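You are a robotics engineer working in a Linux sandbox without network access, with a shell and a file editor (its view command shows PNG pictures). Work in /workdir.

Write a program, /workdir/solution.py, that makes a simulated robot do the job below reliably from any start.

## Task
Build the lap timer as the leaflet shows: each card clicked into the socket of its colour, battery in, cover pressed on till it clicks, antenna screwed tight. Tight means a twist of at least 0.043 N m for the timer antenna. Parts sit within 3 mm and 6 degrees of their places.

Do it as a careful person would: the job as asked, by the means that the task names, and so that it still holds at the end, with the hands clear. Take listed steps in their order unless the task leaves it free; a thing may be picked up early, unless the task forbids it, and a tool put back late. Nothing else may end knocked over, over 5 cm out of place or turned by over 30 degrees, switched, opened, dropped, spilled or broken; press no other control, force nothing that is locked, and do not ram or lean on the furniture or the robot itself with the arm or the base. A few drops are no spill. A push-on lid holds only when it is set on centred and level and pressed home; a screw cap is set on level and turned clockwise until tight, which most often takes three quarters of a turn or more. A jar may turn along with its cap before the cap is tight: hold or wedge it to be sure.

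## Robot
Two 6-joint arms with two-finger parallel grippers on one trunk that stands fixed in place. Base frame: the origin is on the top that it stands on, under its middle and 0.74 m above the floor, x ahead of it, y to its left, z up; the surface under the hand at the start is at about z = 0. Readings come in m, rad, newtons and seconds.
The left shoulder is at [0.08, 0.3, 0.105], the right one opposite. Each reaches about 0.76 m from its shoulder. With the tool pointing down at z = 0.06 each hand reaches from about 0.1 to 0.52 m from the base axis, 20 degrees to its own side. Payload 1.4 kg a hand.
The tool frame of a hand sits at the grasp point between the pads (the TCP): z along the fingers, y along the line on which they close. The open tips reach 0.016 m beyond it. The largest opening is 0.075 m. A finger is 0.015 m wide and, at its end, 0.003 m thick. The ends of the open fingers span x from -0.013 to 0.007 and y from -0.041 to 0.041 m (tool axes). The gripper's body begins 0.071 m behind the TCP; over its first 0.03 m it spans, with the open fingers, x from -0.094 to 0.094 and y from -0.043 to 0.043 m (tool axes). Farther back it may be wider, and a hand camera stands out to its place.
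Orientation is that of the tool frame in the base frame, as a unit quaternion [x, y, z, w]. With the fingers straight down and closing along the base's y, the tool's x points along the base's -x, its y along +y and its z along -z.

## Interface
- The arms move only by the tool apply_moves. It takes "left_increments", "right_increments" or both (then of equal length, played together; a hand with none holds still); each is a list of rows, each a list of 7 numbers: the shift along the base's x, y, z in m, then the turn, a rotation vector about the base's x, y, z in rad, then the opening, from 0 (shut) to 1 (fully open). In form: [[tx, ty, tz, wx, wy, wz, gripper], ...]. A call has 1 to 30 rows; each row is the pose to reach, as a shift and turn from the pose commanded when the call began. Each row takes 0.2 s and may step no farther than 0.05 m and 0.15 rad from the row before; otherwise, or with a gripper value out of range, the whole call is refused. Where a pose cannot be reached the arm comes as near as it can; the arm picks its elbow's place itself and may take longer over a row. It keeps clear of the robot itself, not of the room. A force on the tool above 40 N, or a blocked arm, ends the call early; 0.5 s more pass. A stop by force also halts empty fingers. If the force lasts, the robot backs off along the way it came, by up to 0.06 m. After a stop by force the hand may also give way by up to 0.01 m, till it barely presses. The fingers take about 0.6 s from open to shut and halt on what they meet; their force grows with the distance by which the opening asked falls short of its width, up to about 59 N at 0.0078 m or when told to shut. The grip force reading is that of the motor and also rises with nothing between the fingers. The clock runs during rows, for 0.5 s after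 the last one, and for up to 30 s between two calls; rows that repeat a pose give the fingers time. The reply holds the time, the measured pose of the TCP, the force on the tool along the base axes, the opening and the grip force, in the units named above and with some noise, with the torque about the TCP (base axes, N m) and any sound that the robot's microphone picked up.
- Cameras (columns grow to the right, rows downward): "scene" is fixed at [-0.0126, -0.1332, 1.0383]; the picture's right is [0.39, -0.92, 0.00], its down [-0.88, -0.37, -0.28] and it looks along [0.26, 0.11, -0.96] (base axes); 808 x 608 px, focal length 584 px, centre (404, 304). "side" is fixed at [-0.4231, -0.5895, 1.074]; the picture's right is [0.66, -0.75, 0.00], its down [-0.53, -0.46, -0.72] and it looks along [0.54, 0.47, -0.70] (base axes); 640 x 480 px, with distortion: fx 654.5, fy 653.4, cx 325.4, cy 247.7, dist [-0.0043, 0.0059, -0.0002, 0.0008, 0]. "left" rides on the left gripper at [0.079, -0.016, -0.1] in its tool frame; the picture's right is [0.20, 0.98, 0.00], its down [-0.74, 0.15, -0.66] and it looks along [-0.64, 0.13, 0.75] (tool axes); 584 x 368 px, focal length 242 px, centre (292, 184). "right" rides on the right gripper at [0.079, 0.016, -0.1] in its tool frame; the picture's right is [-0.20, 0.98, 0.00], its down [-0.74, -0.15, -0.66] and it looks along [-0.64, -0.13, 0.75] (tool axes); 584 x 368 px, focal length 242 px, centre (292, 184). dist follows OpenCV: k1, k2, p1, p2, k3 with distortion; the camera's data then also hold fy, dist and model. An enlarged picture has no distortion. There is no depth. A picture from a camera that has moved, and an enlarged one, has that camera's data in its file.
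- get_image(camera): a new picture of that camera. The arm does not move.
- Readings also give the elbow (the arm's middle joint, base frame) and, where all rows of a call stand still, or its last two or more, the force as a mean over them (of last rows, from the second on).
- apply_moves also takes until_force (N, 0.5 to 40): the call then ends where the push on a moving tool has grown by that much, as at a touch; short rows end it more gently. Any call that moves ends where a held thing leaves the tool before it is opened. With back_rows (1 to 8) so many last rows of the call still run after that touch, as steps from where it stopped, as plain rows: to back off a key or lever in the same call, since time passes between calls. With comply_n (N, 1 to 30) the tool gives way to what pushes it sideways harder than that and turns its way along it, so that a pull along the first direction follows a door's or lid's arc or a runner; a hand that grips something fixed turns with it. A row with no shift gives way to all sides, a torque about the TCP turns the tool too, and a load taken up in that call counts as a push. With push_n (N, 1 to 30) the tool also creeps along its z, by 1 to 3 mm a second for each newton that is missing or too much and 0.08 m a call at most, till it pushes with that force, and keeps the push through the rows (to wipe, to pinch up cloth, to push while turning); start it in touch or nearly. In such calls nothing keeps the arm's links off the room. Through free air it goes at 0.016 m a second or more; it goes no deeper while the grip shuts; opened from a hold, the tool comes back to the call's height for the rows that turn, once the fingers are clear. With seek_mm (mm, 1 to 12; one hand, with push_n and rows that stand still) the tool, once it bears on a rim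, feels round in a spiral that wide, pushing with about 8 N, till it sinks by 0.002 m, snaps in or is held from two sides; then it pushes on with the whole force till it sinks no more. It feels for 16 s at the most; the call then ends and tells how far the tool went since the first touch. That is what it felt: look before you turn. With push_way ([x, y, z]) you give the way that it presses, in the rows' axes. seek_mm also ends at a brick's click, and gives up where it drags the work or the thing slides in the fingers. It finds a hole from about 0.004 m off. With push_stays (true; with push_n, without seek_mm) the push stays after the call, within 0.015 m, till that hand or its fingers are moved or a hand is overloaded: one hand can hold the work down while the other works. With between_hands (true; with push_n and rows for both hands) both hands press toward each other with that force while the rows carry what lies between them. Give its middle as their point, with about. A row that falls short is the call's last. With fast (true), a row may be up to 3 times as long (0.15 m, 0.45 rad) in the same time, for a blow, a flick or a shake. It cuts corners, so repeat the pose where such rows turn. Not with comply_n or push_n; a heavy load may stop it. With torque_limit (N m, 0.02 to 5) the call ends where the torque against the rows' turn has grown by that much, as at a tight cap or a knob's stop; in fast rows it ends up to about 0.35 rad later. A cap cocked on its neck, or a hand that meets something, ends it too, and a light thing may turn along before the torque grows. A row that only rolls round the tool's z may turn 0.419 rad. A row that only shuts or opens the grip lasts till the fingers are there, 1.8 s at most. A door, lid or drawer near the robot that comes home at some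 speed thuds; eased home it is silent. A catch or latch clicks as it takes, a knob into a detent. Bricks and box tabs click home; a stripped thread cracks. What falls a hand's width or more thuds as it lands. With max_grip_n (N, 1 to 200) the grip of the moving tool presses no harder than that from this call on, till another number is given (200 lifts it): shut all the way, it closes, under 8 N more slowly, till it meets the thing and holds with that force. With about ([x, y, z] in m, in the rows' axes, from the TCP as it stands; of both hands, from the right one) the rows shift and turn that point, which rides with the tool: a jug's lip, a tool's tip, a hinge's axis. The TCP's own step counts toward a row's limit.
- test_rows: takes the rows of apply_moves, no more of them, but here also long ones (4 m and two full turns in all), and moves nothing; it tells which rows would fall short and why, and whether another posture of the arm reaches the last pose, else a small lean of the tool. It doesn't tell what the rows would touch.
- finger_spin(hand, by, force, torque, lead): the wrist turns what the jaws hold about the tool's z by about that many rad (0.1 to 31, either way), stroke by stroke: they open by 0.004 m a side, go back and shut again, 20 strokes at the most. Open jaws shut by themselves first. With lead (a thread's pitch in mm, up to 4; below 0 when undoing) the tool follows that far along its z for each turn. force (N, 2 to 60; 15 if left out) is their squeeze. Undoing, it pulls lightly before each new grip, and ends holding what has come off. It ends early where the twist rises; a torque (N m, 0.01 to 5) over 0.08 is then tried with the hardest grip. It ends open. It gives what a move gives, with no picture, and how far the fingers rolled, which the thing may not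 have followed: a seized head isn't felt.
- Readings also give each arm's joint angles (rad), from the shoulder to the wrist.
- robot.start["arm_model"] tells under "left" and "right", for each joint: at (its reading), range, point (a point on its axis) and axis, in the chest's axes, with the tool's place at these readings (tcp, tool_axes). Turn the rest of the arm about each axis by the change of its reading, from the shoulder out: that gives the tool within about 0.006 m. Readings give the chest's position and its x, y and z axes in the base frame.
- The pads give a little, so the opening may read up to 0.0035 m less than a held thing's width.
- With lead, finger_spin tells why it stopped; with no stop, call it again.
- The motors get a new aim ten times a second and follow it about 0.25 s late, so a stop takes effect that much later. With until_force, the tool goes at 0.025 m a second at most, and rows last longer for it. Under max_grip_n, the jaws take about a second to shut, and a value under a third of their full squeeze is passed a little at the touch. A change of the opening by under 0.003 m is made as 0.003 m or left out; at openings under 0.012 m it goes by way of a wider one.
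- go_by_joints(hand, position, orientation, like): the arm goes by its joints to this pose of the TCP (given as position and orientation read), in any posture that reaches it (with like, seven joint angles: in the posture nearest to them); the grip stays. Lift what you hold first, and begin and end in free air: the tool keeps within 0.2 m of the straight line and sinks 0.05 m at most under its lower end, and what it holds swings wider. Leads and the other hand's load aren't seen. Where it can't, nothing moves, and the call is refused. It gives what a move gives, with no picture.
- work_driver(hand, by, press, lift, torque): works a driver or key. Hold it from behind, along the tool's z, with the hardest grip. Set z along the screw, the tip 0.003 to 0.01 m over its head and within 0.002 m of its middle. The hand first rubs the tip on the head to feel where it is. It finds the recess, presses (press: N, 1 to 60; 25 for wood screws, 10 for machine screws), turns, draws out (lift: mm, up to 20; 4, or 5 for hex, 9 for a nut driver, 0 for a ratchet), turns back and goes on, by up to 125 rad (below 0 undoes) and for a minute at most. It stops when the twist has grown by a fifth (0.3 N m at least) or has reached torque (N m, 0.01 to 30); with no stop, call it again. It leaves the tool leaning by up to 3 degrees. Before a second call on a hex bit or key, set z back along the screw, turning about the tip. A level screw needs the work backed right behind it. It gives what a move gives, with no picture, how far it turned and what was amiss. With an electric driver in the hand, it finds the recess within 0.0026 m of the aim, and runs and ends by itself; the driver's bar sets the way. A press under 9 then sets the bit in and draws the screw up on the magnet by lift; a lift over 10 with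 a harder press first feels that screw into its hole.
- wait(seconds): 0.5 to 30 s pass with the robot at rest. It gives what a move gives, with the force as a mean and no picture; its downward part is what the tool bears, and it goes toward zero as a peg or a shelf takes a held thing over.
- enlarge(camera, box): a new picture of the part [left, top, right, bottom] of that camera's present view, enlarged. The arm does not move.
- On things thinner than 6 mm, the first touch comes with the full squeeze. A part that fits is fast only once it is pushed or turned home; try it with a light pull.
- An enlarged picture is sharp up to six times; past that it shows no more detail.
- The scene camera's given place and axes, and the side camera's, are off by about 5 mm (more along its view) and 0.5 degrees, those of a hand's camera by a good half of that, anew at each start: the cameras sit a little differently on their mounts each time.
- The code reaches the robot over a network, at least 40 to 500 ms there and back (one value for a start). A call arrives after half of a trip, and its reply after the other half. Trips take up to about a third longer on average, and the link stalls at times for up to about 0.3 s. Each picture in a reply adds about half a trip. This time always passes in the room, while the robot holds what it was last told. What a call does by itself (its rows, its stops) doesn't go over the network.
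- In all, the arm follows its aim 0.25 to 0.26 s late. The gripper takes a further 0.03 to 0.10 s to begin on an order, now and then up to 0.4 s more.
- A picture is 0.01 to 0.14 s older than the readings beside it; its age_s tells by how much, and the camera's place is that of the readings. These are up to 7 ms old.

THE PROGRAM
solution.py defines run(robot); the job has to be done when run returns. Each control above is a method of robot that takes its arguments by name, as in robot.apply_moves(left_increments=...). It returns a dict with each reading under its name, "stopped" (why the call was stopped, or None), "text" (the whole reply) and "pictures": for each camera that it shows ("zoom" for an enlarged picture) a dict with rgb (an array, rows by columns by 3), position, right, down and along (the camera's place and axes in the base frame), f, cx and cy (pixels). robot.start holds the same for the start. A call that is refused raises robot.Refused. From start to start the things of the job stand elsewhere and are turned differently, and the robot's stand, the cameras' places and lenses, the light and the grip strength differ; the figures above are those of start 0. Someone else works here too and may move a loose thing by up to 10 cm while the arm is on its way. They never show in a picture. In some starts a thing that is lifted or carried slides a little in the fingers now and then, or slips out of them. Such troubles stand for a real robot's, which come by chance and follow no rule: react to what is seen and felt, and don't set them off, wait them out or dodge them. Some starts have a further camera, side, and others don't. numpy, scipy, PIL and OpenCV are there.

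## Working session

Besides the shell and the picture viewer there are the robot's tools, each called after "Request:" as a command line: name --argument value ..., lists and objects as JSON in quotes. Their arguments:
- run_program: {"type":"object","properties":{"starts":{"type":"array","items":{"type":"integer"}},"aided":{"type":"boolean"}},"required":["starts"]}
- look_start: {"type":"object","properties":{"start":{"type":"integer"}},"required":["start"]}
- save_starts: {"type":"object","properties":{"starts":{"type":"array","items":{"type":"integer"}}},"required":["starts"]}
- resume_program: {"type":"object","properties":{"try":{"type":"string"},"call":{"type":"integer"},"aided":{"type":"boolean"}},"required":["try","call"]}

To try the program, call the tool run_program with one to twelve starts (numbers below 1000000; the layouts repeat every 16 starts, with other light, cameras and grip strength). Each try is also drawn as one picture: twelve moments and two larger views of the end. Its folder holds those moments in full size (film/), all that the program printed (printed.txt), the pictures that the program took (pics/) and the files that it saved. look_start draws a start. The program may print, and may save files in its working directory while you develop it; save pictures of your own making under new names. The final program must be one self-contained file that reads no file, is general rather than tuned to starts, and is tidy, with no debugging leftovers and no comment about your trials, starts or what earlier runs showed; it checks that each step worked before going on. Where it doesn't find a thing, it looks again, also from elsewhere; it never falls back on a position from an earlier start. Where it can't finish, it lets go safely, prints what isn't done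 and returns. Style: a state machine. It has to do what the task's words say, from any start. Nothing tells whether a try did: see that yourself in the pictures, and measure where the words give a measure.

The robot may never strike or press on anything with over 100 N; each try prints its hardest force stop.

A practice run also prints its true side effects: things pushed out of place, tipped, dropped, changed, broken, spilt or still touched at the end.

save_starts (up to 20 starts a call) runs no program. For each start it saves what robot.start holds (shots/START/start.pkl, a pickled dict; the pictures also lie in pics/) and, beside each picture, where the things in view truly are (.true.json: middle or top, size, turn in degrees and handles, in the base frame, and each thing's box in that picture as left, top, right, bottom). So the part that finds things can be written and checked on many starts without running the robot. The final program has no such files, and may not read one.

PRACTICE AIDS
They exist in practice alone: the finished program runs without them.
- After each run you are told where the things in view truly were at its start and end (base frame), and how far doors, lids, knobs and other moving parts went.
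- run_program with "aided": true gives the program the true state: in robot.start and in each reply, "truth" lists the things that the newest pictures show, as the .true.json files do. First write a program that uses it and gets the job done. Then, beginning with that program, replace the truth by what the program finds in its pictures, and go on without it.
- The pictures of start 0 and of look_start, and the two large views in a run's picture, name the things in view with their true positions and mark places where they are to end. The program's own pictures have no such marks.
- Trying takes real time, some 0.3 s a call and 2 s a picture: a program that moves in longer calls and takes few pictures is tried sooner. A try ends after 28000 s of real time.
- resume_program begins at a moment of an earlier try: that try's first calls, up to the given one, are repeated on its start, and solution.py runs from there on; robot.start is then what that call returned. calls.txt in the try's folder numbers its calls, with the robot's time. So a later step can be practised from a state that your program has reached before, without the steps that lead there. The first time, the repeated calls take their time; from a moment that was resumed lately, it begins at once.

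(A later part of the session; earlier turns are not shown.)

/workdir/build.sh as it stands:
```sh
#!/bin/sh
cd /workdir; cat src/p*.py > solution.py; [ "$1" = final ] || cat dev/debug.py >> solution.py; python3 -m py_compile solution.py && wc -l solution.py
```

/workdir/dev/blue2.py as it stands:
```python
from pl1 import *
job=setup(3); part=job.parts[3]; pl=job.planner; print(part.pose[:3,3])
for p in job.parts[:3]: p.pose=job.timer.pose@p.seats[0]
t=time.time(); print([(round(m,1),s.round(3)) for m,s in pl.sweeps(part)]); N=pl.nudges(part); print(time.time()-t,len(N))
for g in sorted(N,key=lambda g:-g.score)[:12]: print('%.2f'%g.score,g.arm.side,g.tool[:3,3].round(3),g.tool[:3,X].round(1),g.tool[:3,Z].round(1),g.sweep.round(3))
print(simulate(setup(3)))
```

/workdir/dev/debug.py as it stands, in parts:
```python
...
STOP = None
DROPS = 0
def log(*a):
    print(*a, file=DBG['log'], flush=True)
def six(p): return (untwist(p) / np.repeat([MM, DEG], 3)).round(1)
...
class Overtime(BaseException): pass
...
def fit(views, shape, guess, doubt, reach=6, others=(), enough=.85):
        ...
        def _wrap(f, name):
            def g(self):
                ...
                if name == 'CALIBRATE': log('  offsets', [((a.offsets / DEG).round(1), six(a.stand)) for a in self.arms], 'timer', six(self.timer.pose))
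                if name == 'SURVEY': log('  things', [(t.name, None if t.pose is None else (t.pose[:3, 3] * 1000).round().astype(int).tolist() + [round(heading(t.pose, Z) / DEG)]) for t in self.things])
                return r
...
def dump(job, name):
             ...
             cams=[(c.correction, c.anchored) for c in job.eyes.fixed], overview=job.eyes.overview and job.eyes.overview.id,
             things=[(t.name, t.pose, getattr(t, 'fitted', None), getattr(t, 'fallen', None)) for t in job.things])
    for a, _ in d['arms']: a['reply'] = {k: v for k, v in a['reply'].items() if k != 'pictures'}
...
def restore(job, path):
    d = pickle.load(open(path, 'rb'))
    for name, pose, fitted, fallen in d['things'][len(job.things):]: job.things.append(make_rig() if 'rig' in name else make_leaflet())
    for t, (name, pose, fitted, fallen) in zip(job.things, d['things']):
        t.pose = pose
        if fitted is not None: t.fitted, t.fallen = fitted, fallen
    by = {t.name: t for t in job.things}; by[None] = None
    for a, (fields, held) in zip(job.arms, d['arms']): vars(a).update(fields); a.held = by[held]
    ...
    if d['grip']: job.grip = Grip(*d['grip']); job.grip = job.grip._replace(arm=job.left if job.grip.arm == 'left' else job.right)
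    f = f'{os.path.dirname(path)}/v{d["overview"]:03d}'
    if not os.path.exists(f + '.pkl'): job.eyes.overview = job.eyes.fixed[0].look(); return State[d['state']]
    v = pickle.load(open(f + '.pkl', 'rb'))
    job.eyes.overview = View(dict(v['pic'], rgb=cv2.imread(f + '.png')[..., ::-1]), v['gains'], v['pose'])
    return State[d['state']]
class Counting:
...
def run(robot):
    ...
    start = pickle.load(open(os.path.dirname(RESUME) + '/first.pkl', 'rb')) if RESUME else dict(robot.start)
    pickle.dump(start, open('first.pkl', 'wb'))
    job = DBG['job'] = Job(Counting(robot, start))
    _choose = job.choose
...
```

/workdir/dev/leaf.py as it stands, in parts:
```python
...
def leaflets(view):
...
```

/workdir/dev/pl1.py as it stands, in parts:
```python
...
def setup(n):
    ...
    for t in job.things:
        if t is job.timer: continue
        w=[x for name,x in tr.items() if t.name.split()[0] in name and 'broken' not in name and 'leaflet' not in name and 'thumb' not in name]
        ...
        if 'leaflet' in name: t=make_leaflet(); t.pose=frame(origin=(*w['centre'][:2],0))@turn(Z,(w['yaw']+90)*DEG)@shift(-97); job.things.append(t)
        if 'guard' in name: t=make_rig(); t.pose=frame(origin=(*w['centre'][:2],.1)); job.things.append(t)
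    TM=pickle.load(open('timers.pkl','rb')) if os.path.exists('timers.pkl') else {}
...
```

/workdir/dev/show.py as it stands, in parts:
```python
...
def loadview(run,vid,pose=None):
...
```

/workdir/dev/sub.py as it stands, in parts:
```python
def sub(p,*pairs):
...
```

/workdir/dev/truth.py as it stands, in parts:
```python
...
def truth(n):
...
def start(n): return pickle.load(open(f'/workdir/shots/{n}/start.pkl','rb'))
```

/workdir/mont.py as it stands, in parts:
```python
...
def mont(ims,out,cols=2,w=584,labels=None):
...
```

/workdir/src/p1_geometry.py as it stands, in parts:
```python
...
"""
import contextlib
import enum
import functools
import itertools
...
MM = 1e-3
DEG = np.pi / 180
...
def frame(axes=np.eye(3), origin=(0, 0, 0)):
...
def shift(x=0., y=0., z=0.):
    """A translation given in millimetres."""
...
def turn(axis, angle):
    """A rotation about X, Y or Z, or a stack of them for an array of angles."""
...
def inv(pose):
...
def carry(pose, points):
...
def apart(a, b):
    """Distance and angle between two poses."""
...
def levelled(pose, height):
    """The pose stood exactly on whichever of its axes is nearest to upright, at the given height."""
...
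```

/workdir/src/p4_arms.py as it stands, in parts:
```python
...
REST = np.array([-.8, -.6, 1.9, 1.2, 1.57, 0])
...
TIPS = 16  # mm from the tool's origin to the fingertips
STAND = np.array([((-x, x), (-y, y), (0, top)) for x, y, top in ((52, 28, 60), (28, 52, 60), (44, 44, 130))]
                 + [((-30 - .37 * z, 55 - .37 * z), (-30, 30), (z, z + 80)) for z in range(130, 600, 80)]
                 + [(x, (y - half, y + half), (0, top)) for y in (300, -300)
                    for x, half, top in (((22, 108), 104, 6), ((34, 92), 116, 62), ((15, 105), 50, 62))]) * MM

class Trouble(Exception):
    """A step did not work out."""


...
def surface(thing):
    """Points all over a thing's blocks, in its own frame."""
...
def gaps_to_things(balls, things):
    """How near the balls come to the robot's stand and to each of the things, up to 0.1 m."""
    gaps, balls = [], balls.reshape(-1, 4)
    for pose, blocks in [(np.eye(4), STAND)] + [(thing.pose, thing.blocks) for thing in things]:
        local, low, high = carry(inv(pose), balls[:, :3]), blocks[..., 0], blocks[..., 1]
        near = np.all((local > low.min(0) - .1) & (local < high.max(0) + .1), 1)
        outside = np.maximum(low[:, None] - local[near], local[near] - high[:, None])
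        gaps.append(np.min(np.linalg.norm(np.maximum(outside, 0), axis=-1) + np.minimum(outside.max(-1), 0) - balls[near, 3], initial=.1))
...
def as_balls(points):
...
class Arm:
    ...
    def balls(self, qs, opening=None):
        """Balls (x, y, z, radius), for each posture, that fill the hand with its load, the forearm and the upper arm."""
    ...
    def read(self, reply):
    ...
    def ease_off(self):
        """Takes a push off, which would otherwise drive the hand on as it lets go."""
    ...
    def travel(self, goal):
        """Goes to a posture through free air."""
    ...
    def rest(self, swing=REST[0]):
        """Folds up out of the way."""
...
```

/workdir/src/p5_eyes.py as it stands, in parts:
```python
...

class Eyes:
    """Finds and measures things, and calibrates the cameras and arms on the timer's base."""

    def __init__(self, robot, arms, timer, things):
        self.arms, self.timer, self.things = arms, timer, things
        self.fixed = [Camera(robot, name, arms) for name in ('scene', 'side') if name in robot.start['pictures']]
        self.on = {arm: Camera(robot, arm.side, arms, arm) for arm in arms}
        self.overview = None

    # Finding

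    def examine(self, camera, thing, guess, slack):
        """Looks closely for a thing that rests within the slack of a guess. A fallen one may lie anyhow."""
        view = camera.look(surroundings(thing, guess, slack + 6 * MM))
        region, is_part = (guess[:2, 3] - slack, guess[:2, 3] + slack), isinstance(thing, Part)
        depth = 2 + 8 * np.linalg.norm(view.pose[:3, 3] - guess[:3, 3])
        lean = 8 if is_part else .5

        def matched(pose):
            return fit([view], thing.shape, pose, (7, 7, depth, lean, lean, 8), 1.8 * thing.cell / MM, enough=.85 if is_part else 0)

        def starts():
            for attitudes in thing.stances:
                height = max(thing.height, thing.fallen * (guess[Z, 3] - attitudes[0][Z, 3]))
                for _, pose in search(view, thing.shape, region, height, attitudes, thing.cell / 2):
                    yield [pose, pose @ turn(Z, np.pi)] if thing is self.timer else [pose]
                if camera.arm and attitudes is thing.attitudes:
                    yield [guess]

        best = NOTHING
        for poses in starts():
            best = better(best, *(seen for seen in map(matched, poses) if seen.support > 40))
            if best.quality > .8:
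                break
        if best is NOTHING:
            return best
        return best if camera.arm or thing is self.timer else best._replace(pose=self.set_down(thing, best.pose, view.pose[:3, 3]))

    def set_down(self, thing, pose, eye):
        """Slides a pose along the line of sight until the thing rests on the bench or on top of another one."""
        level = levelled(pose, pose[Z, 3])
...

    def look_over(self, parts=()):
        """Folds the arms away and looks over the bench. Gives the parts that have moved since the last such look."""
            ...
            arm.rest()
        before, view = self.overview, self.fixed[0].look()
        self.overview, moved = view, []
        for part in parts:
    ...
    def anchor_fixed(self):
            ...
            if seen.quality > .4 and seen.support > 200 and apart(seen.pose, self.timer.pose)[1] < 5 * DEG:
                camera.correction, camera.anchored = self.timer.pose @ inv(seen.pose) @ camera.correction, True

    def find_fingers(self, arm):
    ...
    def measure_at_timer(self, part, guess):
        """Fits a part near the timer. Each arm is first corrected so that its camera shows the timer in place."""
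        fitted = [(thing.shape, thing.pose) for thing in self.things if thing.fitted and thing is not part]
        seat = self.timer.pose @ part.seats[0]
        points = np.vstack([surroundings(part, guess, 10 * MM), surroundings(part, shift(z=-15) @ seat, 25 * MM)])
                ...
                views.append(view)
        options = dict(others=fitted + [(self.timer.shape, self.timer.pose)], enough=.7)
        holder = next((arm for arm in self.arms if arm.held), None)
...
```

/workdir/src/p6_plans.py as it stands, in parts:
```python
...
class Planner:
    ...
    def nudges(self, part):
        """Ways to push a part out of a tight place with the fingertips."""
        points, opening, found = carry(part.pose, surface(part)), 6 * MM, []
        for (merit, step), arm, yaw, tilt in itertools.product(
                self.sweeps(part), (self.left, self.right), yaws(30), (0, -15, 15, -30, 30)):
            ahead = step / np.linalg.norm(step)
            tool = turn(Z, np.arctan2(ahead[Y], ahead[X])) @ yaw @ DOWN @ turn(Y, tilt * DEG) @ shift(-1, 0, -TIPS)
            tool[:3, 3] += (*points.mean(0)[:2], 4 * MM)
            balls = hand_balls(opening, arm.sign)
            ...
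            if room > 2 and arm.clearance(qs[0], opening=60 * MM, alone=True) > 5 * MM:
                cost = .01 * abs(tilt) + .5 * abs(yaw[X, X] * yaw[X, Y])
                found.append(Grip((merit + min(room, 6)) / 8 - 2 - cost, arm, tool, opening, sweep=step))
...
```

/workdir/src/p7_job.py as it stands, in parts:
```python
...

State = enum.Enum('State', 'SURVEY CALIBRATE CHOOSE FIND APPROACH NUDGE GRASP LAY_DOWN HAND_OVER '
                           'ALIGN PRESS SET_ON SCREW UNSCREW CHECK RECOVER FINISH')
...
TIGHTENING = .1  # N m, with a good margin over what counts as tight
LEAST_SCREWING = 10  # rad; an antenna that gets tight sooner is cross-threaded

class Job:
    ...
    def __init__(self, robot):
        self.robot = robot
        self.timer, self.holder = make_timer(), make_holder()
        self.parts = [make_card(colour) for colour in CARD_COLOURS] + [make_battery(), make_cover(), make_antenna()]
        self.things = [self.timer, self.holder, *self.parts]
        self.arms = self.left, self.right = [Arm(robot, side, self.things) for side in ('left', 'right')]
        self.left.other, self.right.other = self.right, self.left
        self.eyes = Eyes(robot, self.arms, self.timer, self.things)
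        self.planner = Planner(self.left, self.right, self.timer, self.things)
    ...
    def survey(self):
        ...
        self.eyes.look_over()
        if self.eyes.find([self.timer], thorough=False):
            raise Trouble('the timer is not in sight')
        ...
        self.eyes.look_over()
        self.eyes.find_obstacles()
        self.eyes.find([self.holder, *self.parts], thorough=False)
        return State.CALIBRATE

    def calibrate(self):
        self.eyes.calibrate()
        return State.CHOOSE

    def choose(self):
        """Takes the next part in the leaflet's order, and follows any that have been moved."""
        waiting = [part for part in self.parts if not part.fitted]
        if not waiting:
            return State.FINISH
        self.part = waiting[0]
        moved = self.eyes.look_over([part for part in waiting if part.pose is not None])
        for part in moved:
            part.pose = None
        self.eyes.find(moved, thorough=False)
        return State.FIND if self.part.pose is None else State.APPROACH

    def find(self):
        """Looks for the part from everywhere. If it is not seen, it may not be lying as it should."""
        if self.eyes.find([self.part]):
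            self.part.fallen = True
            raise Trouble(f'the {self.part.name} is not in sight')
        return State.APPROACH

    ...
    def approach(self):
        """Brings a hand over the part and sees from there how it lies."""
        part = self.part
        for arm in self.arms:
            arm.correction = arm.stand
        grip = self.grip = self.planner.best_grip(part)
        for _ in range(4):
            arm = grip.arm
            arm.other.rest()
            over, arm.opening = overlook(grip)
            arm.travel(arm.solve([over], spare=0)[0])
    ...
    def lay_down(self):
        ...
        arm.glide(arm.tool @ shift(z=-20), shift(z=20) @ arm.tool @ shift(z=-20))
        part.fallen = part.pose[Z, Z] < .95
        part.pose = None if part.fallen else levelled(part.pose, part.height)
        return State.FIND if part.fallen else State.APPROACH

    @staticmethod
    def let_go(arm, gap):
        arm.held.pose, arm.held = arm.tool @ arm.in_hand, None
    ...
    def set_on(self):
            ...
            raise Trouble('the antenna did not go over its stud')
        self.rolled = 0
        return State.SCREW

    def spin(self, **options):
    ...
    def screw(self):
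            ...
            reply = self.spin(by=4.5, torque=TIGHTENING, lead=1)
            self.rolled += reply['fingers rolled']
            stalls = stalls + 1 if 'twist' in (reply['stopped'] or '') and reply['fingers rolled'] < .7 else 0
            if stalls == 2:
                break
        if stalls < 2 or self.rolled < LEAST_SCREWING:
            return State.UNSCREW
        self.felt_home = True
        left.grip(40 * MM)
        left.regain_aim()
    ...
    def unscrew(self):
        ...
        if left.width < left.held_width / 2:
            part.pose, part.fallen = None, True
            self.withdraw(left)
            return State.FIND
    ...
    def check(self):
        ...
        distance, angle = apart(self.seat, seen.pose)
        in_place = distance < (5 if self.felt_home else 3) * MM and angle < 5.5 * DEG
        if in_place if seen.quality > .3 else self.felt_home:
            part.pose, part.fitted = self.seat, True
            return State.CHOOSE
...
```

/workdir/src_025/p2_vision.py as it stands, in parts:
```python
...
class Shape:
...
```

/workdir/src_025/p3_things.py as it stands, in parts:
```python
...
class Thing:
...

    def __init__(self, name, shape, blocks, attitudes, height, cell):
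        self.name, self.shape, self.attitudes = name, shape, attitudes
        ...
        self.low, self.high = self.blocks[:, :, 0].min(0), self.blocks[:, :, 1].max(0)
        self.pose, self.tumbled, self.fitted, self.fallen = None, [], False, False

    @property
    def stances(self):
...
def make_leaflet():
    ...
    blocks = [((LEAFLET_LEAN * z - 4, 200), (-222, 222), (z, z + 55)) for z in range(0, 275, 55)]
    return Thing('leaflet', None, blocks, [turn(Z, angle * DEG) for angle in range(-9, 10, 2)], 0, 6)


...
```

View /workdir/pics/a.png

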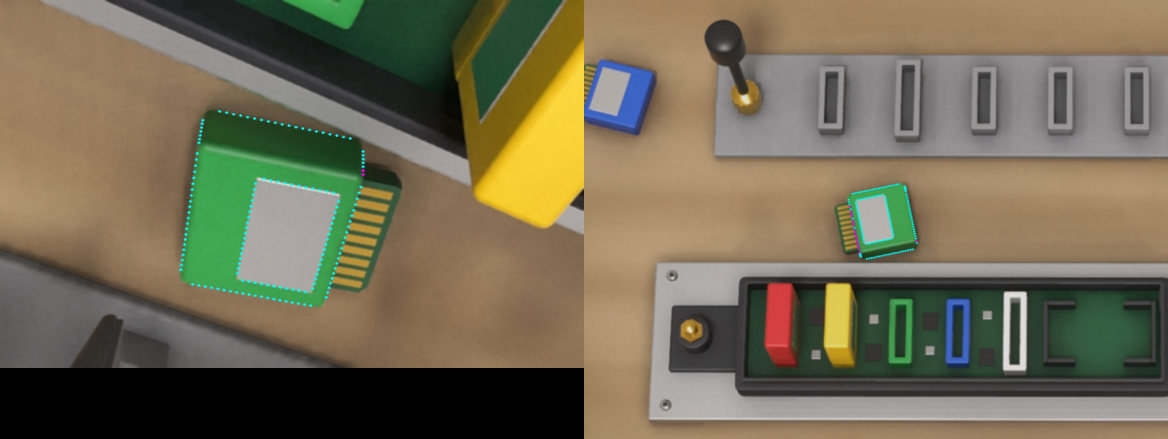

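```bash
cd /workdir; cp -r src src_026; cat dev/sub.py; python3 - <<'E'
exec(open('dev/sub.py').read())
sub('src/p3_things.py',
("""        self.pose, self.tumbled, self.fitted, self.fallen = None, [], False, False

""","""        self.pose, self.last_seen, self.tumbled, self.fitted, self.fallen = None, None, [], False, False

    def lose(self, near, fallen=True):
        \"\"\"Forgets where it is, except that it should be near a pose.\"\"\"
        self.pose, self.last_seen, self.fallen = None, np.r_[near[:2, 3], 0], self.fallen or fallen

    @functools.cached_property
    def bulk(self):
        return Shape([box(*spans, 'black', outlined=False) for spans in self.blocks / MM])

"""),
("""    def __init__(self, name, shape, blocks, attitudes, height, cell):""","""    def __init__(self, name, shape, blocks, attitudes=(), height=0, cell=0):"""),
("""for angle in range(-9, 10, 2)], 0, 6)
""","""for angle in range(-9, 10, 2)])


def make_stand():
    \"\"\"The robot's camera pole, and the feet of its arms with the room that it keeps round them.\"\"\"
    blocks = [((-x, x), (-y, y), (0, top)) for x, y, top in ((52, 28, 60), (28, 52, 60), (44, 44, 130))]
    blocks += [((-30 - .37 * z, 55 - .37 * z), (-30, 30), (z, z + 80)) for z in range(130, 600, 80)]
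    blocks += [(x, (y - half, y + half), (0, top)) for y in (300, -300)
               for x, half, top in (((22, 108), 104, 6), ((36, 90), 112, 60), ((15, 105), 50, 62))]
    stand = Thing('stand', None, blocks)
    stand.pose = np.eye(4)
    return stand


def make_fence():
    \"\"\"Room for whatever may stand, as yet unseen, on the bench to the right of its origin.\"\"\"
    return Thing('fence', None, [((130, 700), (-700, 0), (0, 130)), ((410, 700), (-700, 0), (130, 275))])
"""))
s=open('src/p4_arms.py').read(); a=s.index('STAND = np.array'); b=s.index('\n\nclass Trouble'); open('src/p4_arms.py','w').write(s[:a]+s[b:])
sub('src/p4_arms.py',
('''come to the robot's stand and to each''','come to each'),
("""    for pose, blocks in [(np.eye(4), STAND)] + [(thing.pose, thing.blocks) for thing in things]:
        local, low, high = carry(inv(pose), balls[:, :3]), blocks[..., 0], blocks[..., 1]
        near = np.all((local > low.min(0) - .1) & (local < high.max(0) + .1), 1)
""","""    for thing in things:
        local, low, high = carry(inv(thing.pose), balls[:, :3]), thing.blocks[..., 0], thing.blocks[..., 1]
        near = np.all((local > thing.low - .1) & (local < thing.high + .1), 1)
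"""),
("""            part.pose, part.fallen = None, True
""","""            part.lose(self.tool)
"""))
sub('src/p1_geometry.py',("import contextlib\n","import contextlib\nimport copy\n"))
s=open('src/p5_eyes.py').read(); a=s.index('class Eyes:'); b=s.index('    def look_over(')
new='''class Eyes:
    """Finds and measures things, and calibrates the cameras and arms on the timer's base."""

    def __init__(self, robot, arms, timer, rig, things):
        self.arms, self.timer, self.rig, self.things = arms, timer, rig, things
        self.fixed = [Camera(robot, name, arms) for name in ('scene', 'side') if name in robot.start['pictures']]
        self.on = {arm: Camera(robot, arm.side, arms, arm) for arm in arms}
        self.overview, self.first_views = None, {}
        self.rig_score, self.leaflets = .07, []

    # Finding

    def examine(self, camera, thing, guess, slack):
        """Looks closely for a thing that rests within the slack of a guess. A fallen one may lie anyhow, and be
        partly hidden by the timer."""
        view = camera.look(surroundings(thing, guess, slack + 6 * MM))
        region, is_part = (guess[:2, 3] - slack, guess[:2, 3] + slack), isinstance(thing, Part)
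        depth = 2 + 8 * np.linalg.norm(view.pose[:3, 3] - guess[:3, 3])
        lean = 8 if is_part else .5

        def matched(pose, others=()):
            seen = fit([view], thing.shape, pose, (7, 7, depth, lean, lean, 8), 1.8 * thing.cell / MM, others, .85 if is_part else 0)
            return seen if seen.support > 40 else NOTHING

        def starts():
            for attitudes in thing.stances:
                height = max(thing.height, thing.fallen * (guess[Z, 3] - attitudes[0][Z, 3]))
                for _, pose in search(view, thing.shape, region, height, attitudes, thing.cell / 2):
                    yield [pose, pose @ turn(Z, np.pi)] if thing is self.timer else [pose]
                if attitudes is thing.attitudes and (camera.arm or thing.fallen):
                    yield [guess]

        best = NOTHING
        for poses in starts():
            best = better(best, *map(matched, poses))
            if best.quality > .8:
                break
        if best is NOTHING or thing is self.timer:
            return best
        if not camera.arm:
            best = best._replace(pose=self.set_down(thing, best.pose, view.pose[:3, 3]))
        if thing.fallen and best.quality < .8:
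            best = better(best, matched(best.pose, self.assembly()))
        return best

    def assembly(self, without=None):
        """The shapes and poses of the timer and of what is fitted to it."""
        return [(thing.shape, thing.pose) for thing in self.things if (thing.fitted or thing is self.timer) and thing is not without]

    def set_down(self, thing, pose, eye):
        """Slides a pose along the line of sight until the thing rests on the bench or on top of another one."""
        level = levelled(pose, pose[Z, 3])
        pose = level if apart(level, pose)[1] < 5 * DEG else pose
        points, ray = carry(pose, surface(thing)), (pose[:3, 3] - eye) / (eye[Z] - pose[Z, 3])
        others = [other for other in self.things if other is not thing and other.pose is not None]
        moves = [ray * (points[:, Z].min() - height * MM) for height in range(0, 60, 2)]
        gaps = np.array([min(gaps_to_things(as_balls(points + move), others)) for move in moves])
        on_top = gaps[0] < -5 * MM and thing.fallen
        return frame(origin=moves[np.argmax(gaps > -MM) if on_top else 0]) @ pose

    def sifted(self, camera, view, near):
        """The view with wood painted over what cannot be a part that fell near a point: the robot, the obstacles
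        and whatever else looks as it did at first."""
        pixels = np.mgrid[:view.size[X]:4, :view.size[Y]:4].T.reshape(-1, 2) + 2
        rays = np.c_[(pixels - view.centre) / view.focal, np.ones(len(pixels))]
        seen = rays * view.pose[Z, 3] / np.maximum(-rays @ view.pose[Z, :3, None], .1)

        def picture(flags):
            return cv2.resize(flags.reshape(-(-view.size[Y] // 4), -1).astype(np.uint8), view.size.tolist()) > 0

        keep = picture(view.uncovered(seen, [(thing.bulk, thing.pose) for thing in (self.rig, *self.leaflets) if thing.pose is not None]))
        if camera in self.first_views:
            changed = np.linalg.norm(view.rgb - self.first_views[camera].rgb, axis=-1) > 25
            keep &= changed | picture(np.linalg.norm(carry(view.pose, seen) - near, axis=1) < 25 * MM)
        view = copy.copy(view)
        view.rgb = np.where(keep[..., None], view.rgb, BENCH.astype(np.float32))
        return view

    def spot(self, camera, view, thing):
        """Tries the likeliest places in a wide view. Tells whether the thing was found."""
        best, enough, spacing = NOTHING, .4 if thing is self.timer else .6, .4 * np.linalg.norm(thing.high - thing.low)
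        view = self.sifted(camera, view, thing.last_seen) if thing.fallen else view
        guesses = [guess for attitudes in thing.stances[:2]
                   for guess in search(view, thing.shape, BENCH_AREA, thing.height, attitudes, thing.cell, 5, spacing)]
        for _, guess in sorted(guesses, key=lambda guess: -guess[0])[:3 if thing.fallen else 5]:
            best = better(best, self.examine(camera, thing, guess, 12 * MM))
            if best.quality > enough + .15:
                break
        if best.quality > enough:
            thing.pose = best.pose
        return best.quality > enough

    def outlooks(self, points):
        """Gives one camera after another, moving the arms so that each sees something new. After the fixed
        ones come those of the hands, turned on the points."""
        for swing in (REST[0], .3):
            for arm in self.arms:
                arm.rest(swing)
            yield from self.fixed
        for point in points:
            arm = self.arms[int(point[Y] < 0)]
            arm.other.rest()
            for q in vantages(arm, point, (.2, .32), elevations=(55, 90), count=1):
                arm.travel(q)
                yield self.on[arm]

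    def find(self, things, points=()):
        """Looks for things until all are found. Gives those that are not."""
        for camera in self.outlooks(points) if things else ():
            view = camera.look()
            things = [thing for thing in things if not self.spot(camera, view, thing)]
            if not things:
                break
        return things

    def find_obstacles(self, points=()):
        """Looks for the thrust rig and the leaflets of both jobs. Tells whether all of them have been seen well."""
        rig = self.rig
        for camera in self.outlooks(points):
            view = camera.look()
            for score, pose in search(view, rig.shape, ((.1, -.6), (.5, .6)), rig.height, rig.attitudes, rig.cell):
                if score > self.rig_score:
                    self.rig_score, rig.pose = score, pose
            for leaflet in find_leaflets(view):
                if all(apart(leaflet.pose, known.pose)[0] > .42 for known in self.leaflets):
                    self.leaflets.append(leaflet)
                    self.things.append(leaflet)
            if self.rig_score > .18 and len(self.leaflets) > 1:
                return True
        return False

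'''
open('src/p5_eyes.py','w').write(s[:a]+new+s[b:])
sub('src/p5_eyes.py',
("""                camera.correction, camera.anchored = self.timer.pose @ inv(seen.pose) @ camera.correction, True
""","""                camera.correction, camera.anchored = self.timer.pose @ inv(seen.pose) @ camera.correction, True
"""),
("""        fitted = [(thing.shape, thing.pose) for thing in self.things if thing.fitted and thing is not part]
        seat =""","""        fitted = self.assembly(without=self.timer)
        seat ="""),
("options = dict(others=fitted + [(self.timer.shape, self.timer.pose)], enough=.7)","options = dict(others=self.assembly(), enough=.7)"),
("""        before, view = self.overview, self.fixed[0].look()
""","""        self.first_views = self.first_views or {camera: camera.look() for camera in self.fixed}
        before, view = self.overview, self.fixed[0].look()
"""))
sub('src/p7_job.py',
("'SURVEY CALIBRATE CHOOSE FIND APPROACH NUDGE GRASP LAY_DOWN HAND_OVER '","'SURVEY CALIBRATE SCOUT CHOOSE FIND APPROACH NUDGE GRASP LAY_DOWN HAND_OVER '"),
("""        self.timer, self.holder = make_timer(), make_holder()
""","""        self.timer, self.holder, self.stand, self.fence, rig = make_timer(), make_holder(), make_stand(), make_fence(), make_rig()
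"""),
("self.things = [self.timer, self.holder, *self.parts]","self.things = [self.stand, self.fence, rig, self.timer, self.holder, *self.parts]"),
("Eyes(robot, self.arms, self.timer, self.things)","Eyes(robot, self.arms, self.timer, rig, self.things)"),
("self.eyes.find([self.timer], thorough=False)","self.eyes.find([self.timer])"),
("""        self.eyes.find_obstacles()
        self.eyes.find([self.holder, *self.parts], thorough=False)
""","""        self.eyes.find([self.holder, *self.parts])
        if not self.eyes.find_obstacles():
            self.fence.pose = shift(y=self.timer.pose[Y, 3] / MM - 300)
"""),
("""        self.eyes.calibrate()
        return State.CHOOSE
""","""        self.eyes.calibrate()
        self.stand.pose = levelled(self.left.stand, 0)
        return State.CHOOSE if self.fence.pose is None else State.SCOUT

    def scout(self):
        \"\"\"Looks over the fence, with a hand's camera, for obstacles that the fixed cameras do not show.\"\"\"
        self.eyes.find_obstacles([(x, y, .1) for x in (.25, .45, .35) for y in (-.3, -.2, -.4)])
        self.fence.pose = None
        return State.CHOOSE
"""),
("""            part.pose = None
        self.eyes.find(moved, thorough=False)
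""","""            part.lose(part.pose, fallen=False)
        self.eyes.find(moved)
"""),
("""        if self.eyes.find([self.part]):
            self.part.fallen = True
            raise Trouble(f'the {self.part.name} is not in sight')
""","""        part = self.part
        if part.pose is not None:
            part.lose(part.pose, fallen=False)
        points = [(x, y, 0) for y in (.05, .25, .45, -.1, -.3) for x in (.12, .38)]
        if self.eyes.find([part], [part.last_seen] * 3 + points * part.fallen):
            part.fallen = True
            raise Trouble(f'the {part.name} is not in sight')
"""),
("""        part.fallen = part.pose[Z, Z] < .95
        part.pose = None if part.fallen else levelled(part.pose, part.height)
        return State.FIND if part.fallen else State.APPROACH
""","""        part.fallen = part.pose[Z, Z] < .95
        if part.fallen:
            return State.FIND
        part.pose = levelled(part.pose, part.height)
        return State.APPROACH
"""),
("""        self.rolled = 0
        return State.SCREW
""","""        if left.in_hand[Z, 3] > SPINNING_HOLD + 3 * MM:
            left.ease_off()
            self.let_go(left, 8 * MM)
        left.in_hand[Z, 3] = min(left.in_hand[Z, 3], SPINNING_HOLD)
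        self.rolled = 0
        return State.SCREW
"""),
("""LEAST_SCREWING =""","""SPINNING_HOLD = 40 * MM  # from the tool to the antenna's middle; held farther out, it would escape the fingers
LEAST_SCREWING ="""),
("""            self.rolled += reply['fingers rolled']
            stalls = stalls + 1 if 'twist' in (reply['stopped'] or '') and reply['fingers rolled'] < .7 else 0
            if stalls == 2:
                break
        if stalls < 2 or self.rolled < LEAST_SCREWING:
            return State.UNSCREW
        self.felt_home = True
""","""            stalled, escaped = (word in (reply['stopped'] or '') for word in ('twist', 'nothing'))
            self.rolled += reply['fingers rolled']
            stalls = stalls + 1 if stalled and reply['fingers rolled'] < .7 else 0
            if stalls == 2 or escaped:
                break
        self.felt_home = stalls == 2 and self.rolled > LEAST_SCREWING
        if not (self.felt_home or escaped):
            return State.UNSCREW
"""),
("""            part.pose, part.fallen = None, True
            self.withdraw(left)""","""            part.fallen = True
            self.withdraw(left)"""),
("""        in_place = distance < (5 if self.felt_home else 3) * MM and angle < 5.5 * DEG
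        if in_place if seen.quality > .3 else self.felt_home:
""","""        loose = part.kind == 'antenna' and not self.felt_home
        in_place = distance < (5 if self.felt_home or loose else 3) * MM and angle < 5.5 * DEG
        if in_place if seen.quality > .3 else self.felt_home:
            if loose:
                return State.SCREW
"""))
E
```

```text
def sub(p,*pairs):
    p='/workdir/'+p; s=open(p).read()
    for a,b in pairs:
        assert s.count(a)==1,(p,a,s.count(a))
        s=s.replace(a,b)
    open(p,'w').write(s)
```

```bash
cd /workdir; python3 - <<'E'
exec(open('dev/sub.py').read())
sub('src/p3_things.py',
("self.pose, self.last_seen, self.tumbled, self.fitted, self.fallen = None, None, [], False, False","self.pose, self.last_seen = None, np.array([.25, 0, 0])\n        self.tumbled, self.fitted, self.fallen = [], False, False"))
sub('src/p5_eyes.py',
("""    def sifted(self, camera, view, near):
        \"\"\"The view with wood painted over what cannot be a part that fell near a point: the robot, the obstacles
        and whatever else looks as it did at first.\"\"\"""","""    def sifted(self, camera, view, part):
        \"\"\"The view with wood painted over what cannot be a fallen part: the robot, the obstacles and, away from
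        where it was last seen, whatever looks as it did at first.\"\"\""""),
("picture(np.linalg.norm(carry(view.pose, seen) - near, axis=1) < 25 * MM)","picture(np.linalg.norm(carry(view.pose, seen) - part.last_seen, axis=1) < np.linalg.norm(part.high) + 15 * MM)"),
("self.sifted(camera, view, thing.last_seen)","self.sifted(camera, view, thing)"))
sub('src/p6_plans.py',
("""        points, opening, found = carry(part.pose, surface(part)), 6 * MM, []
        for (merit, step), arm, yaw, tilt in itertools.product(
                self.sweeps(part), (self.left, self.right), yaws(30), (0, -15, 15, -30, 30)):
            ahead = step / np.linalg.norm(step)
            tool = turn(Z, np.arctan2(ahead[Y], ahead[X])) @ yaw @ DOWN @ turn(Y, tilt * DEG) @ shift(-1, 0, -TIPS)
""","""        points, opening, found = carry(part.pose, surface(part)), 4 * MM, []
        for (merit, step), arm, aside, yaw, tilt in itertools.product(
                self.sweeps(part), (self.left, self.right), (0, -6, 6), yaws(30), (0, -15, 15, -30, 30)):
            ahead = step / np.linalg.norm(step)
            tool = turn(Z, np.arctan2(ahead[Y], ahead[X])) @ shift(y=aside) @ yaw @ DOWN @ turn(Y, tilt * DEG) @ shift(-1, 0, -TIPS)
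"""),
("cost = .01 * abs(tilt) + .5 *","cost = .01 * abs(tilt) + .04 * abs(aside) + .5 *"))
sub('dev/debug.py',
("""things=[(t.name, t.pose, getattr(t, 'fitted', None), getattr(t, 'fallen', None)) for t in job.things])""","""things=[(t.name, t.pose, getattr(t, 'fitted', None), getattr(t, 'fallen', None)) for t in job.things],
             last={t.name: t.last_seen for t in job.things}, firsts=[v.id for v in job.eyes.first_views.values()], rig_score=job.eyes.rig_score)"""),
("""    for name, pose, fitted, fallen in d['things'][len(job.things):]: job.things.append(make_rig() if 'rig' in name else make_leaflet())
    for t, (name, pose, fitted, fallen) in zip(job.things, d['things']):
        t.pose = pose
        if fitted is not None: t.fitted, t.fallen = fitted, fallen
""","""    for name, pose, fitted, fallen in d['things']:
        if name == 'leaflet': job.things.append(make_leaflet()); job.eyes.leaflets.append(job.things[-1])
        t = [t for t in job.things if t.name == name][-1]
        t.pose, t.fitted, t.fallen = pose, fitted, fallen
        t.last_seen = d.get('last', {}).get(name, np.r_[(d['arms'][0][0]['reply']['left_position'])[:2], 0])
    job.eyes.rig_score = d.get('rig_score', .3)
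    if 'last' not in d: job.stand.pose = levelled(d['arms'][0][0]['stand'], 0)
"""),
("""    f = f'{os.path.dirname(path)}/v{d["overview"]:03d}'
    if not os.path.exists(f + '.pkl'): job.eyes.overview = job.eyes.fixed[0].look(); return State[d['state']]
    v = pickle.load(open(f + '.pkl', 'rb'))
    job.eyes.overview = View(dict(v['pic'], rgb=cv2.imread(f + '.png')[..., ::-1]), v['gains'], v['pose'])
""","""    def old(k):
        f = f'{os.path.dirname(path)}/v{k:03d}'; v = pickle.load(open(f + '.pkl', 'rb'))
        return View(dict(v['pic'], rgb=cv2.imread(f + '.png')[..., ::-1]), v['gains'], v['pose'])
    job.eyes.overview = old(d['overview'])
    job.eyes.first_views = {c: old(k) for c, k in zip(job.eyes.fixed, d.get('firsts', [1]))}
"""),
("""    pickle.dump(start, open('first.pkl', 'wb'))
""","""    if NO_SIDE: start['pictures'] = {k: v for k, v in start['pictures'].items() if k != 'side'}
    pickle.dump(start, open('first.pkl', 'wb'))
"""),
("DROPS = 0\n","DROPS = 0\nNO_SIDE = False\n"),
("if name == 'SURVEY': log('  things',","if name in ('SURVEY', 'SCOUT'): log('  rig %.2f things' % self.eyes.rig_score,"))
sub('dev/pl1.py',("        if t is job.timer: continue","        if t in (job.timer,job.stand,job.fence,job.eyes.rig): continue"),
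("t=make_rig(); t.pose=frame(origin=(*w['centre'][:2],.1)); job.things.append(t)","job.eyes.rig.pose=frame(origin=(*w['centre'][:2],.1))"))
E
./build.sh; cd dev; OMP_NUM_THREADS=1 python3 blue2.py; python3 - <<'E'
exec(open('load.py').read()); exec(open('truth.py').read())
for run in sorted(glob.glob('/workdir/runs/02[56]_*')):
    n=int(run.split('start')[1]); T=truth(n)
    d=pickle.load(open(sorted(glob.glob(run+'/state*CHOOSE.pkl'))[0],'rb')); P={a:b for a,b,*_ in d['things']}
    st=d['arms'][0][0]['stand']; out=[]
    for k,t in (('battery','timer battery'),('cover','timer cover')):
        if t in T: out.append(((P[k][:2,3]-T[t]['centre'][:2])*1000).round()); out.append(((carry(inv(st),P[k][:3,3])[:2]-T[t]['centre'][:2])*1000).round())
    print(n,*out)
E
```

```text
1982 solution.py
[0.0477 0.1694 0.0055]
[(np.float64(9.5), array([-0.005, -0.035,  0.   ])), (np.float64(7.9), array([-0.011, -0.069,  0.   ])), (np.float64(8.9), array([ 0.021, -0.028,  0.   ])), (np.float64(9.9), array([ 0.041, -0.057,  0.   ])), (np.float64(10.0), array([ 0.062, -0.085,  0.   ])), (np.float64(7.5), array([ 0.069, -0.011,  0.   ])), (np.float64(9.4), array([ 0.104, -0.016,  0.   ]))]
7.542146444320679 36
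-0.44 left [0.01  0.173 0.019] [0.9 0.3 0.3] [ 0.2  0.1 -1. ] [ 0.104 -0.016  0.   ]
-0.44 left [0.008 0.173 0.019] [-0.8  0.6  0.3] [-0.2  0.2 -1. ] [ 0.104 -0.016  0.   ]
-0.53 left [0.012 0.168 0.02 ] [ 0.9  0.4 -0. ] [-0. -0. -1.] [ 0.104 -0.016  0.   ]
-0.54 left [0.009 0.169 0.02 ] [-0.8  0.6 -0. ] [ 0. -0. -1.] [ 0.104 -0.016  0.   ]
-0.59 left [0.01  0.169 0.02 ] [-1.   0.2 -0. ] [ 0. -0. -1.] [ 0.104 -0.016  0.   ]
-0.60 left [0.013 0.169 0.02 ] [ 1.  -0.2 -0. ] [-0.  0. -1.] [ 0.104 -0.016  0.   ]
-0.66 left [0.01  0.171 0.019] [-0.3  0.9  0.3] [-0.1  0.2 -1. ] [ 0.104 -0.016  0.   ]
-0.68 left [0.01  0.173 0.019] [0.9 0.3 0.3] [ 0.2  0.1 -1. ] [ 0.069 -0.011  0.   ]
-0.68 left [0.008 0.173 0.019] [-0.8  0.6  0.3] [-0.2  0.2 -1. ] [ 0.069 -0.011  0.   ]
-0.68 left [0.009 0.167 0.019] [0.9 0.3 0.3] [ 0.2  0.1 -1. ] [ 0.104 -0.016  0.   ]
-0.68 left [0.007 0.167 0.019] [-0.8  0.6  0.3] [-0.2  0.2 -1. ] [ 0.104 -0.016  0.   ]
-0.71 left [0.008 0.171 0.017] [0.8 0.3 0.5] [ 0.5  0.2 -0.9] [ 0.104 -0.016  0.   ]
 |red L6 R10 h0/19 |yel L6 R10 h1/30 |gre L0t R10 h1/29 |blu L-0tN[ 0.104 -0.016  0.   ] L6 R10 h1/34 |whi L6 R10 h0/25 |bat L10 |cov L10 |ant L10 NOLOOK
14 [ 3. -2.] [-3.  2.] [ 1. -1.] [-4.  3.]
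16 [8. 1.] [ 6. -1.] [9. 2.] [7. 0.]
17 [ 3. -5.] [ 4. -2.] [ 5. -4.] [ 5. -2.]
2 [-2.  4.] [-9. -0.] [-0.  4.] [-8.  0.]
21 [ 0. -3.] [-12.   3.] [-1. -3.] [-13.   3.]
22 [ -2. -14.] [4. 3.] [ -3. -15.] [3. 3.]
23 [5. 3.] [-1.  1.] [5. 3.] [-1.  1.]
26 [-3. -2.] [-4. -6.] [-3. -2.] [-4. -6.]
28 [2. 1.] [-0. -0.] [3. 1.] [0. 0.]
3 [1. 0.] [ 5. -3.] [1. 0.] [ 5. -3.]
31 [  2. -12.] [ 5. -1.] [  2. -13.] [ 5. -1.]
8 [ -5. -20.] [-3.  4.] [ -5. -20.] [-3.  4.]
19 [-9.  5.] [ 1. -6.] [-8.  4.] [ 2. -7.]
32 [0. 1.] [ 6. -3.] [-1.  5.] [4. 0.]
33 [3. 7.] [ 2. -2.] [1. 6.] [ 1. -3.]
34 [8. 7.] [-11.   0.] [ 8. 10.] [-10.   2.]
36 [ 8. -1.] [11. -4.] [ 4. -2.] [ 8. -4.]
37 [ -3. -11.] [-12.   3.] [ -4. -10.] [-13.   4.]
38 [-11.   6.] [8. 4.] [-12.   7.] [7. 4.]
39 [-9. -9.] [0. 4.] [ -3. -10.] [7. 3.]
41 [7. 2.] [-3.  6.] [7. 1.] [-3.  6.]
43 [2. 0.] [3. 1.] [ 3. -1.] [ 4. -0.]
45 [-5. -4.] [5. 1.] [-5. -5.] [5. 0.]
47 [2. 7.] [6. 1.] [3. 5.] [ 6. -0.]
```

```bash
cd /workdir; cat > dev/sift.py <<'E'
exec(open('/workdir/dev/show.py').read().split("if __name__")[0])
import re
class R:
    class Refused(Exception): pass
ims=[]
for run in sorted(glob.glob('/workdir/runs/026_*')):
    L=open(run+'/log.txt').read().split('\n'); r=R(); r.start=pickle.load(open(run+'/first.pkl','rb')); seen=set()
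    for i,l in enumerate(L):
        m=re.match(r'FIND (.*) call=(\d+)',l)
        if not m or m[1] in seen or not any('slipped' in k or 'in sight' in k for k in L[i-4:i]): continue
        seen.add(m[1])
        v=re.search(r'\[(\d+)\]',L[i+1])
        if not v: print(run,l,'?'); continue
        d=pickle.load(open(f'{run}/state{int(m[2]):04d}FIND.pkl','rb')); job=Job(r)
        for name,pose,fitted,fallen in d['things']:
            if name=='leaflet': job.things.append(make_leaflet()); job.eyes.leaflets.append(job.things[-1])
            t=[t for t in job.things if t.name==name][-1]; t.pose,t.fitted,t.fallen=pose,fitted,fallen
        part=[t for t in job.parts if t.name==m[1]][0]; part.fallen=True
        drop=[k for k in L[:i] if 'FORCED DROP '+m[1] in k]
        if drop: part.last_seen=np.r_[[float(x)/1000 for x in re.findall(r'-?\d+\.',drop[-1])][:2],0]
        view=loadview(run,int(v[1])-1); cam=job.eyes.fixed[0]; job.eyes.first_views={cam:loadview(run,1)}
        if view.rgb.shape!=job.eyes.first_views[cam].rgb.shape: print('skip'); continue
        t=time.time(); s=job.eyes.sifted(cam,view,part); t1=time.time()
        G=sorted([g for att in part.stances[:2] for g in search(s,part.shape,BENCH_AREA,part.height,att,part.cell,5,.4*np.linalg.norm(part.high-part.low))],key=lambda g:-g[0])
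        nxt=[k for k in L[i:] if 'grip plan' in k][:1]
        print(run[-7:],m[1],' '.join('%.2f%s'%(g[0],(g[1][:2,3]*1000).round().astype(int)) for g in G[:4]),'| then',nxt and nxt[0].split('[')[1][:14],'%.1f %.1f'%(t1-t,time.time()-t1),flush=True)
        if (run[-2:],m[1]) in (('41','yellow card'),('45','antenna'),('34','antenna'),('36','white card'),('39','cover'),('33','antenna')): ims.append(np.clip(s.rgb,0,255).astype(np.uint8)[...,::-1].copy())
mont(ims,'/workdir/pics/a.png',3,520)
E
OMP_NUM_THREADS=1 python3 dev/sift.py
```

```text
start19 yellow card 0.46[370 -10] 0.35[375 -10] 0.15[390 -12] 0.15[356 -10] | then  0.367 -0.009  0.2 0.9
start19 green card 0.51[258  -4] 0.28[254 -10] 0.12[248 -20] 0.11[272  -4] | then  0.261 -0.001  0.2 0.8
start19 white card 0.36[278   2] 0.24[284  10] 0.21[358 234] 0.20[354 234] | then  0.282 -0.002  0.2 1.3
start19 battery 0.56[185  15] 0.20[180 -17] 0.19[187  50] 0.16[162   5] | then 0.185 0.013 0. 0.2 0.2
start19 antenna 0.67[292 472] 0.16[304 409] 0.15[270 250] 0.15[276 430] | then 0.278 0.501 0. 0.2 11.8
start32 yellow card 0.35[316 -60] 0.33[320 -56] 0.17[302 -62] 0.16[336 -56] | then  0.312 -0.061  0.3 0.8
start32 blue card 0.24[194  76] 0.20[188  72] 0.14[178  66] 0.07[178  56] | then 0.199 0.077 0. 0.2 0.9
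start32 cover 0.27[ 404 -140] 0.15[ 484 -164] 0.15[ 324 -112] 0.05[ 332 -196] | then  0.404 -0.14   0.2 0.2
start32 antenna 0.37[425 241] 0.22[303 519] 0.17[282 487] 0.14[281 492] | then 0.484 0.234 0. 0.2 8.8
start33 red card 0.43[280 172] 0.28[272 172] 0.13[262 180] 0.11[266 156] | then 0.279 0.171 0. 0.3 0.8
start33 yellow card 0.48[316 -34] 0.35[310 -34] 0.18[328 -40] 0.15[300 -24] | then  0.321 -0.038  0.2 0.9
start33 green card 0.57[396  46] 0.33[393  42] 0.13[378  40] 0.13[399  60] | then 0.397 0.046 0. 0.2 1.0
start33 blue card 0.37[250 -72] 0.27[244 -70] 0.14[232 -66] 0.09[252 -52] | then  0.255 -0.072  0.2 0.8
start33 white card 0.40[308  12] 0.28[222  80] 0.26[298  20] 0.25[222  40] | then 0.311 0.015 0. 0.2 1.6
start33 battery 0.15[200  70] 0.11[212 108] 0.11[172  45] 0.10[225  53] | then 0.194 0.069 0. 0.2 0.2
start33 cover 0.31[ 212 -104] 0.16[ 292 -132] 0.14[132 -76] 0.06[276 -48] | then  0.212 -0.104  0.2 0.3
start33 antenna 0.38[205 263] 0.22[203 255] 0.20[327 553] 0.16[304 520] | then [] 0.2 12.9
start34 red card 0.40[290 -36] 0.27[286 -32] 0.10[308 -30] 0.10[270 -34] | then  0.291 -0.045  0.2 0.7
start34 green card 0.30[360 268] 0.28[362 270] 0.11[344 276] 0.11[342 276] | then 0.362 0.27  0. 0.2 0.9
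start34 white card 0.38[376 136] 0.24[371 140] 0.18[240 152] 0.17[248 146] | then 0.37  0.135 0. 0.2 1.5
start34 cover 0.30[ 104 -124] 0.15[ 188 -140] 0.14[  20 -108] 0.06[164 -60] | then  0.102 -0.123  0.2 0.3
start34 antenna 0.32[336 298] 0.14[325 250] 0.14[304 297] 0.14[306 333] | then [] 0.2 10.2
start36 yellow card 0.36[358  56] 0.33[356  48] 0.22[350  66] 0.14[334  56] | then 0.358 0.059 0. 0.2 0.7
start36 green card 0.58[ 370 -122] 0.32[ 364 -122] 0.12[ 352 -130] 0.12[ 379 -134] | then  0.374 -0.119  0.2 0.7
start36 blue card 0.40[ 158 -116] 0.30[ 151 -114] 0.15[ 142 -106] 0.10[ 168 -106] | then  0.162 -0.118  0.2 0.4
start36 white card 0.25[133 318] 0.22[272  34] 0.21[127 298] 0.20[282  24] | then 0.255 0.172 0. 0.2 1.0
start36 battery 0.58[172  63] 0.18[170  95] 0.16[172  30] 0.12[150  68] | then 0.172 0.063 0. 0.2 0.1
start36 cover 0.34[ 392 -156] 0.16[ 308 -140] 0.15[ 476 -168] 0.06[ 332 -220] | then  0.391 -0.154  0.2 0.2
start36 antenna 0.17[428 257] 0.12[462 267] 0.10[  73 -259] 0.10[  98 -289] | then [] 0.2 10.9
start37 red card 0.38[104   2] 0.27[105   8] 0.11[110  20] 0.11[89 -2] | then  0.103 -0.     0.2 1.0
start37 yellow card 0.45[378  54] 0.34[377  46] 0.21[371  64] 0.14[372  36] | then 0.379 0.057 0. 0.3 1.0
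start37 blue card 0.39[ 282 -120] 0.29[ 278 -112] 0.14[ 276 -102] 0.11[ 262 -126] | then  0.284 -0.124  0.3 0.8
start37 battery 0.47[  25 -117] 0.19[ -3 -97] 0.14[  50 -140] 0.12[   2 -120] | then  0.022 -0.12   0.2 0.1
start37 cover 0.30[ 220 -108] 0.15[ 268 -180] 0.14[172 -36] 0.06[ 184 -184] | then  0.22  -0.107  0.2 0.3
start38 red card 0.13[164  70] 0.11[170  64] 0.08[156  78] 0.07[149  58] | then 0.169 0.073 0. 0.2 0.9
start38 yellow card 0.45[476 -20] 0.35[469 -24] 0.23[479  -8] 0.15[466 -36] | then  0.475 -0.019  0.2 0.8
start38 green card 0.21[236 132] 0.20[226 138] 0.16[244 144] 0.14[222 146] | then 0.223 0.135 0. 0.2 0.7
start38 blue card 0.41[310 -66] 0.30[304 -64] 0.15[294 -56] 0.11[322 -58] | then  0.316 -0.07   0.2 0.7
start38 white card 0.23[170  92] 0.16[164  78] 0.16[176  96] 0.12[160  68] | then 0.164 0.093 0. 0.2 1.5
start38 battery 0.67[ 132 -102] 0.19[ 105 -117] 0.17[160 -87] 0.13[102 -95] | then  0.131 -0.097  0.2 0.1
start38 cover 0.30[280 -92] 0.14[ 200 -116] 0.14[364 -76] 0.06[320  -4] | then  0.277 -0.094  0.2 0.3
start38 antenna 0.69[374 258] 0.29[346 247] 0.24[305 249] 0.23[379 258] | then 0.342 0.247 0. 0.2 9.6
start39 yellow card 0.47[416 140] 0.36[411 144] 0.27[421 128] 0.17[408 158] | then 0.416 0.138 0. 0.2 0.8
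start39 white card 0.50[390  46] 0.29[393  48] 0.28[200 292] 0.20[ 172 -100] | then 0.385 0.045 0. 0.2 1.3
start39 battery 0.47[275 130] 0.12[252 155] 0.12[300 108] 0.10[247 130] | then 0.277 0.129 0. 0.2 0.1
start39 cover 0.29[200  72] 0.14[276  36] 0.08[124 108] 0.06[264 128] | then [] 0.2 0.3
start41 red card 0.31[290  34] 0.24[282  34] 0.12[270  34] 0.11[288  54] | then 0.291 0.03  0. 0.2 0.9
start41 yellow card 0.18[198 186] 0.16[206 154] 0.15[190 164] 0.14[202 164] | then [] 0.2 0.6
start43 red card 0.43[218 -62] 0.29[208 -62] 0.17[228 -60] 0.11[224 -80] | then  0.217 -0.054  0.2 0.8
start43 yellow card 0.26[373 276] 0.22[370 280] 0.17[388 286] 0.15[380 264] | then 0.37  0.281 0. 0.2 0.9
start43 blue card 0.42[278 -42] 0.26[270 -44] 0.14[262 -52] 0.12[286 -54] | then  0.284 -0.038  0.2 0.8
start43 white card 0.40[374 -32] 0.24[371 -22] 0.20[371 -44] 0.15[ -38 -412] | then  0.378 -0.032  0.2 1.2
start43 battery 0.62[137 -30] 0.20[152  -5] 0.17[120 -57] 0.15[115 -35] | then  0.137 -0.03   0.2 0.1
start43 cover 0.28[180 -80] 0.16[ 256 -116] 0.14[104 -44] 0.05[176   4] | then  0.182 -0.08   0.2 0.3
start43 antenna 0.24[204 257] 0.19[315 535] 0.19[202 249] 0.14[286 498] | then 0.2   0.249 0. 0.2 9.3
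start45 red card 0.42[298 -54] 0.29[292 -52] 0.12[282 -44] 0.10[308 -42] | then  0.303 -0.057  0.2 0.5
start45 yellow card 0.38[346  14] 0.25[346  10] 0.22[340  28] 0.15[326  10] | then 0.344 0.02  0. 0.2 0.6
start45 green card 0.45[446 264] 0.31[439 254] 0.15[455 264] 0.12[464 258] | then 0.44  0.262 0. 0.2 0.5
start45 blue card 0.24[152 -64] 0.23[156 -70] 0.11[162 -80] 0.07[172 -64] | then  0.149 -0.059  0.2 0.7
start45 white card 0.39[384  56] 0.27[371  58] 0.23[393  56] 0.12[360  64] | then 0.384 0.06  0. 0.2 0.9
start45 battery 0.67[390 -47] 0.17[360 -55] 0.15[420 -37] 0.12[372 -32] | then  0.388 -0.049  0.2 0.1
start45 cover 0.26[ 368 -148] 0.16[ 288 -124] 0.13[ 448 -176] 0.06[432 -92] | then  0.346 -0.141  0.2 0.2
start45 antenna 0.25[336 219] 0.15[321 208] 0.14[322 171] 0.14[327 169] | then [] 0.2 8.3
start47 red card 0.46[404  66] 0.35[403  60] 0.13[402  46] 0.10[387  70] | then 0.404 0.069 0. 0.2 0.9
start47 yellow card 0.48[368  84] 0.40[369  78] 0.16[362  96] 0.15[374  66] | then 0.366 0.087 0. 0.2 0.9
start47 green card 0.68[166 188] 0.31[164 192] 0.17[174 176] 0.12[148 182] | then 0.172 0.19  0. 0.2 0.7
start47 white card 0.38[314  52] 0.28[316  62] 0.18[314  36] 0.15[250  34] | then 0.319 0.049 0. 0.2 1.3
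start47 battery 0.38[285 140] 0.23[262 168] 0.13[295 110] 0.10[307 145] | then 0.285 0.137 0. 0.2 0.1
start47 antenna 0.25[334 374] 0.17[278 283] 0.15[270 319] 0.15[282 266] | then 0.334 0.372 0. 0.2 9.4
```

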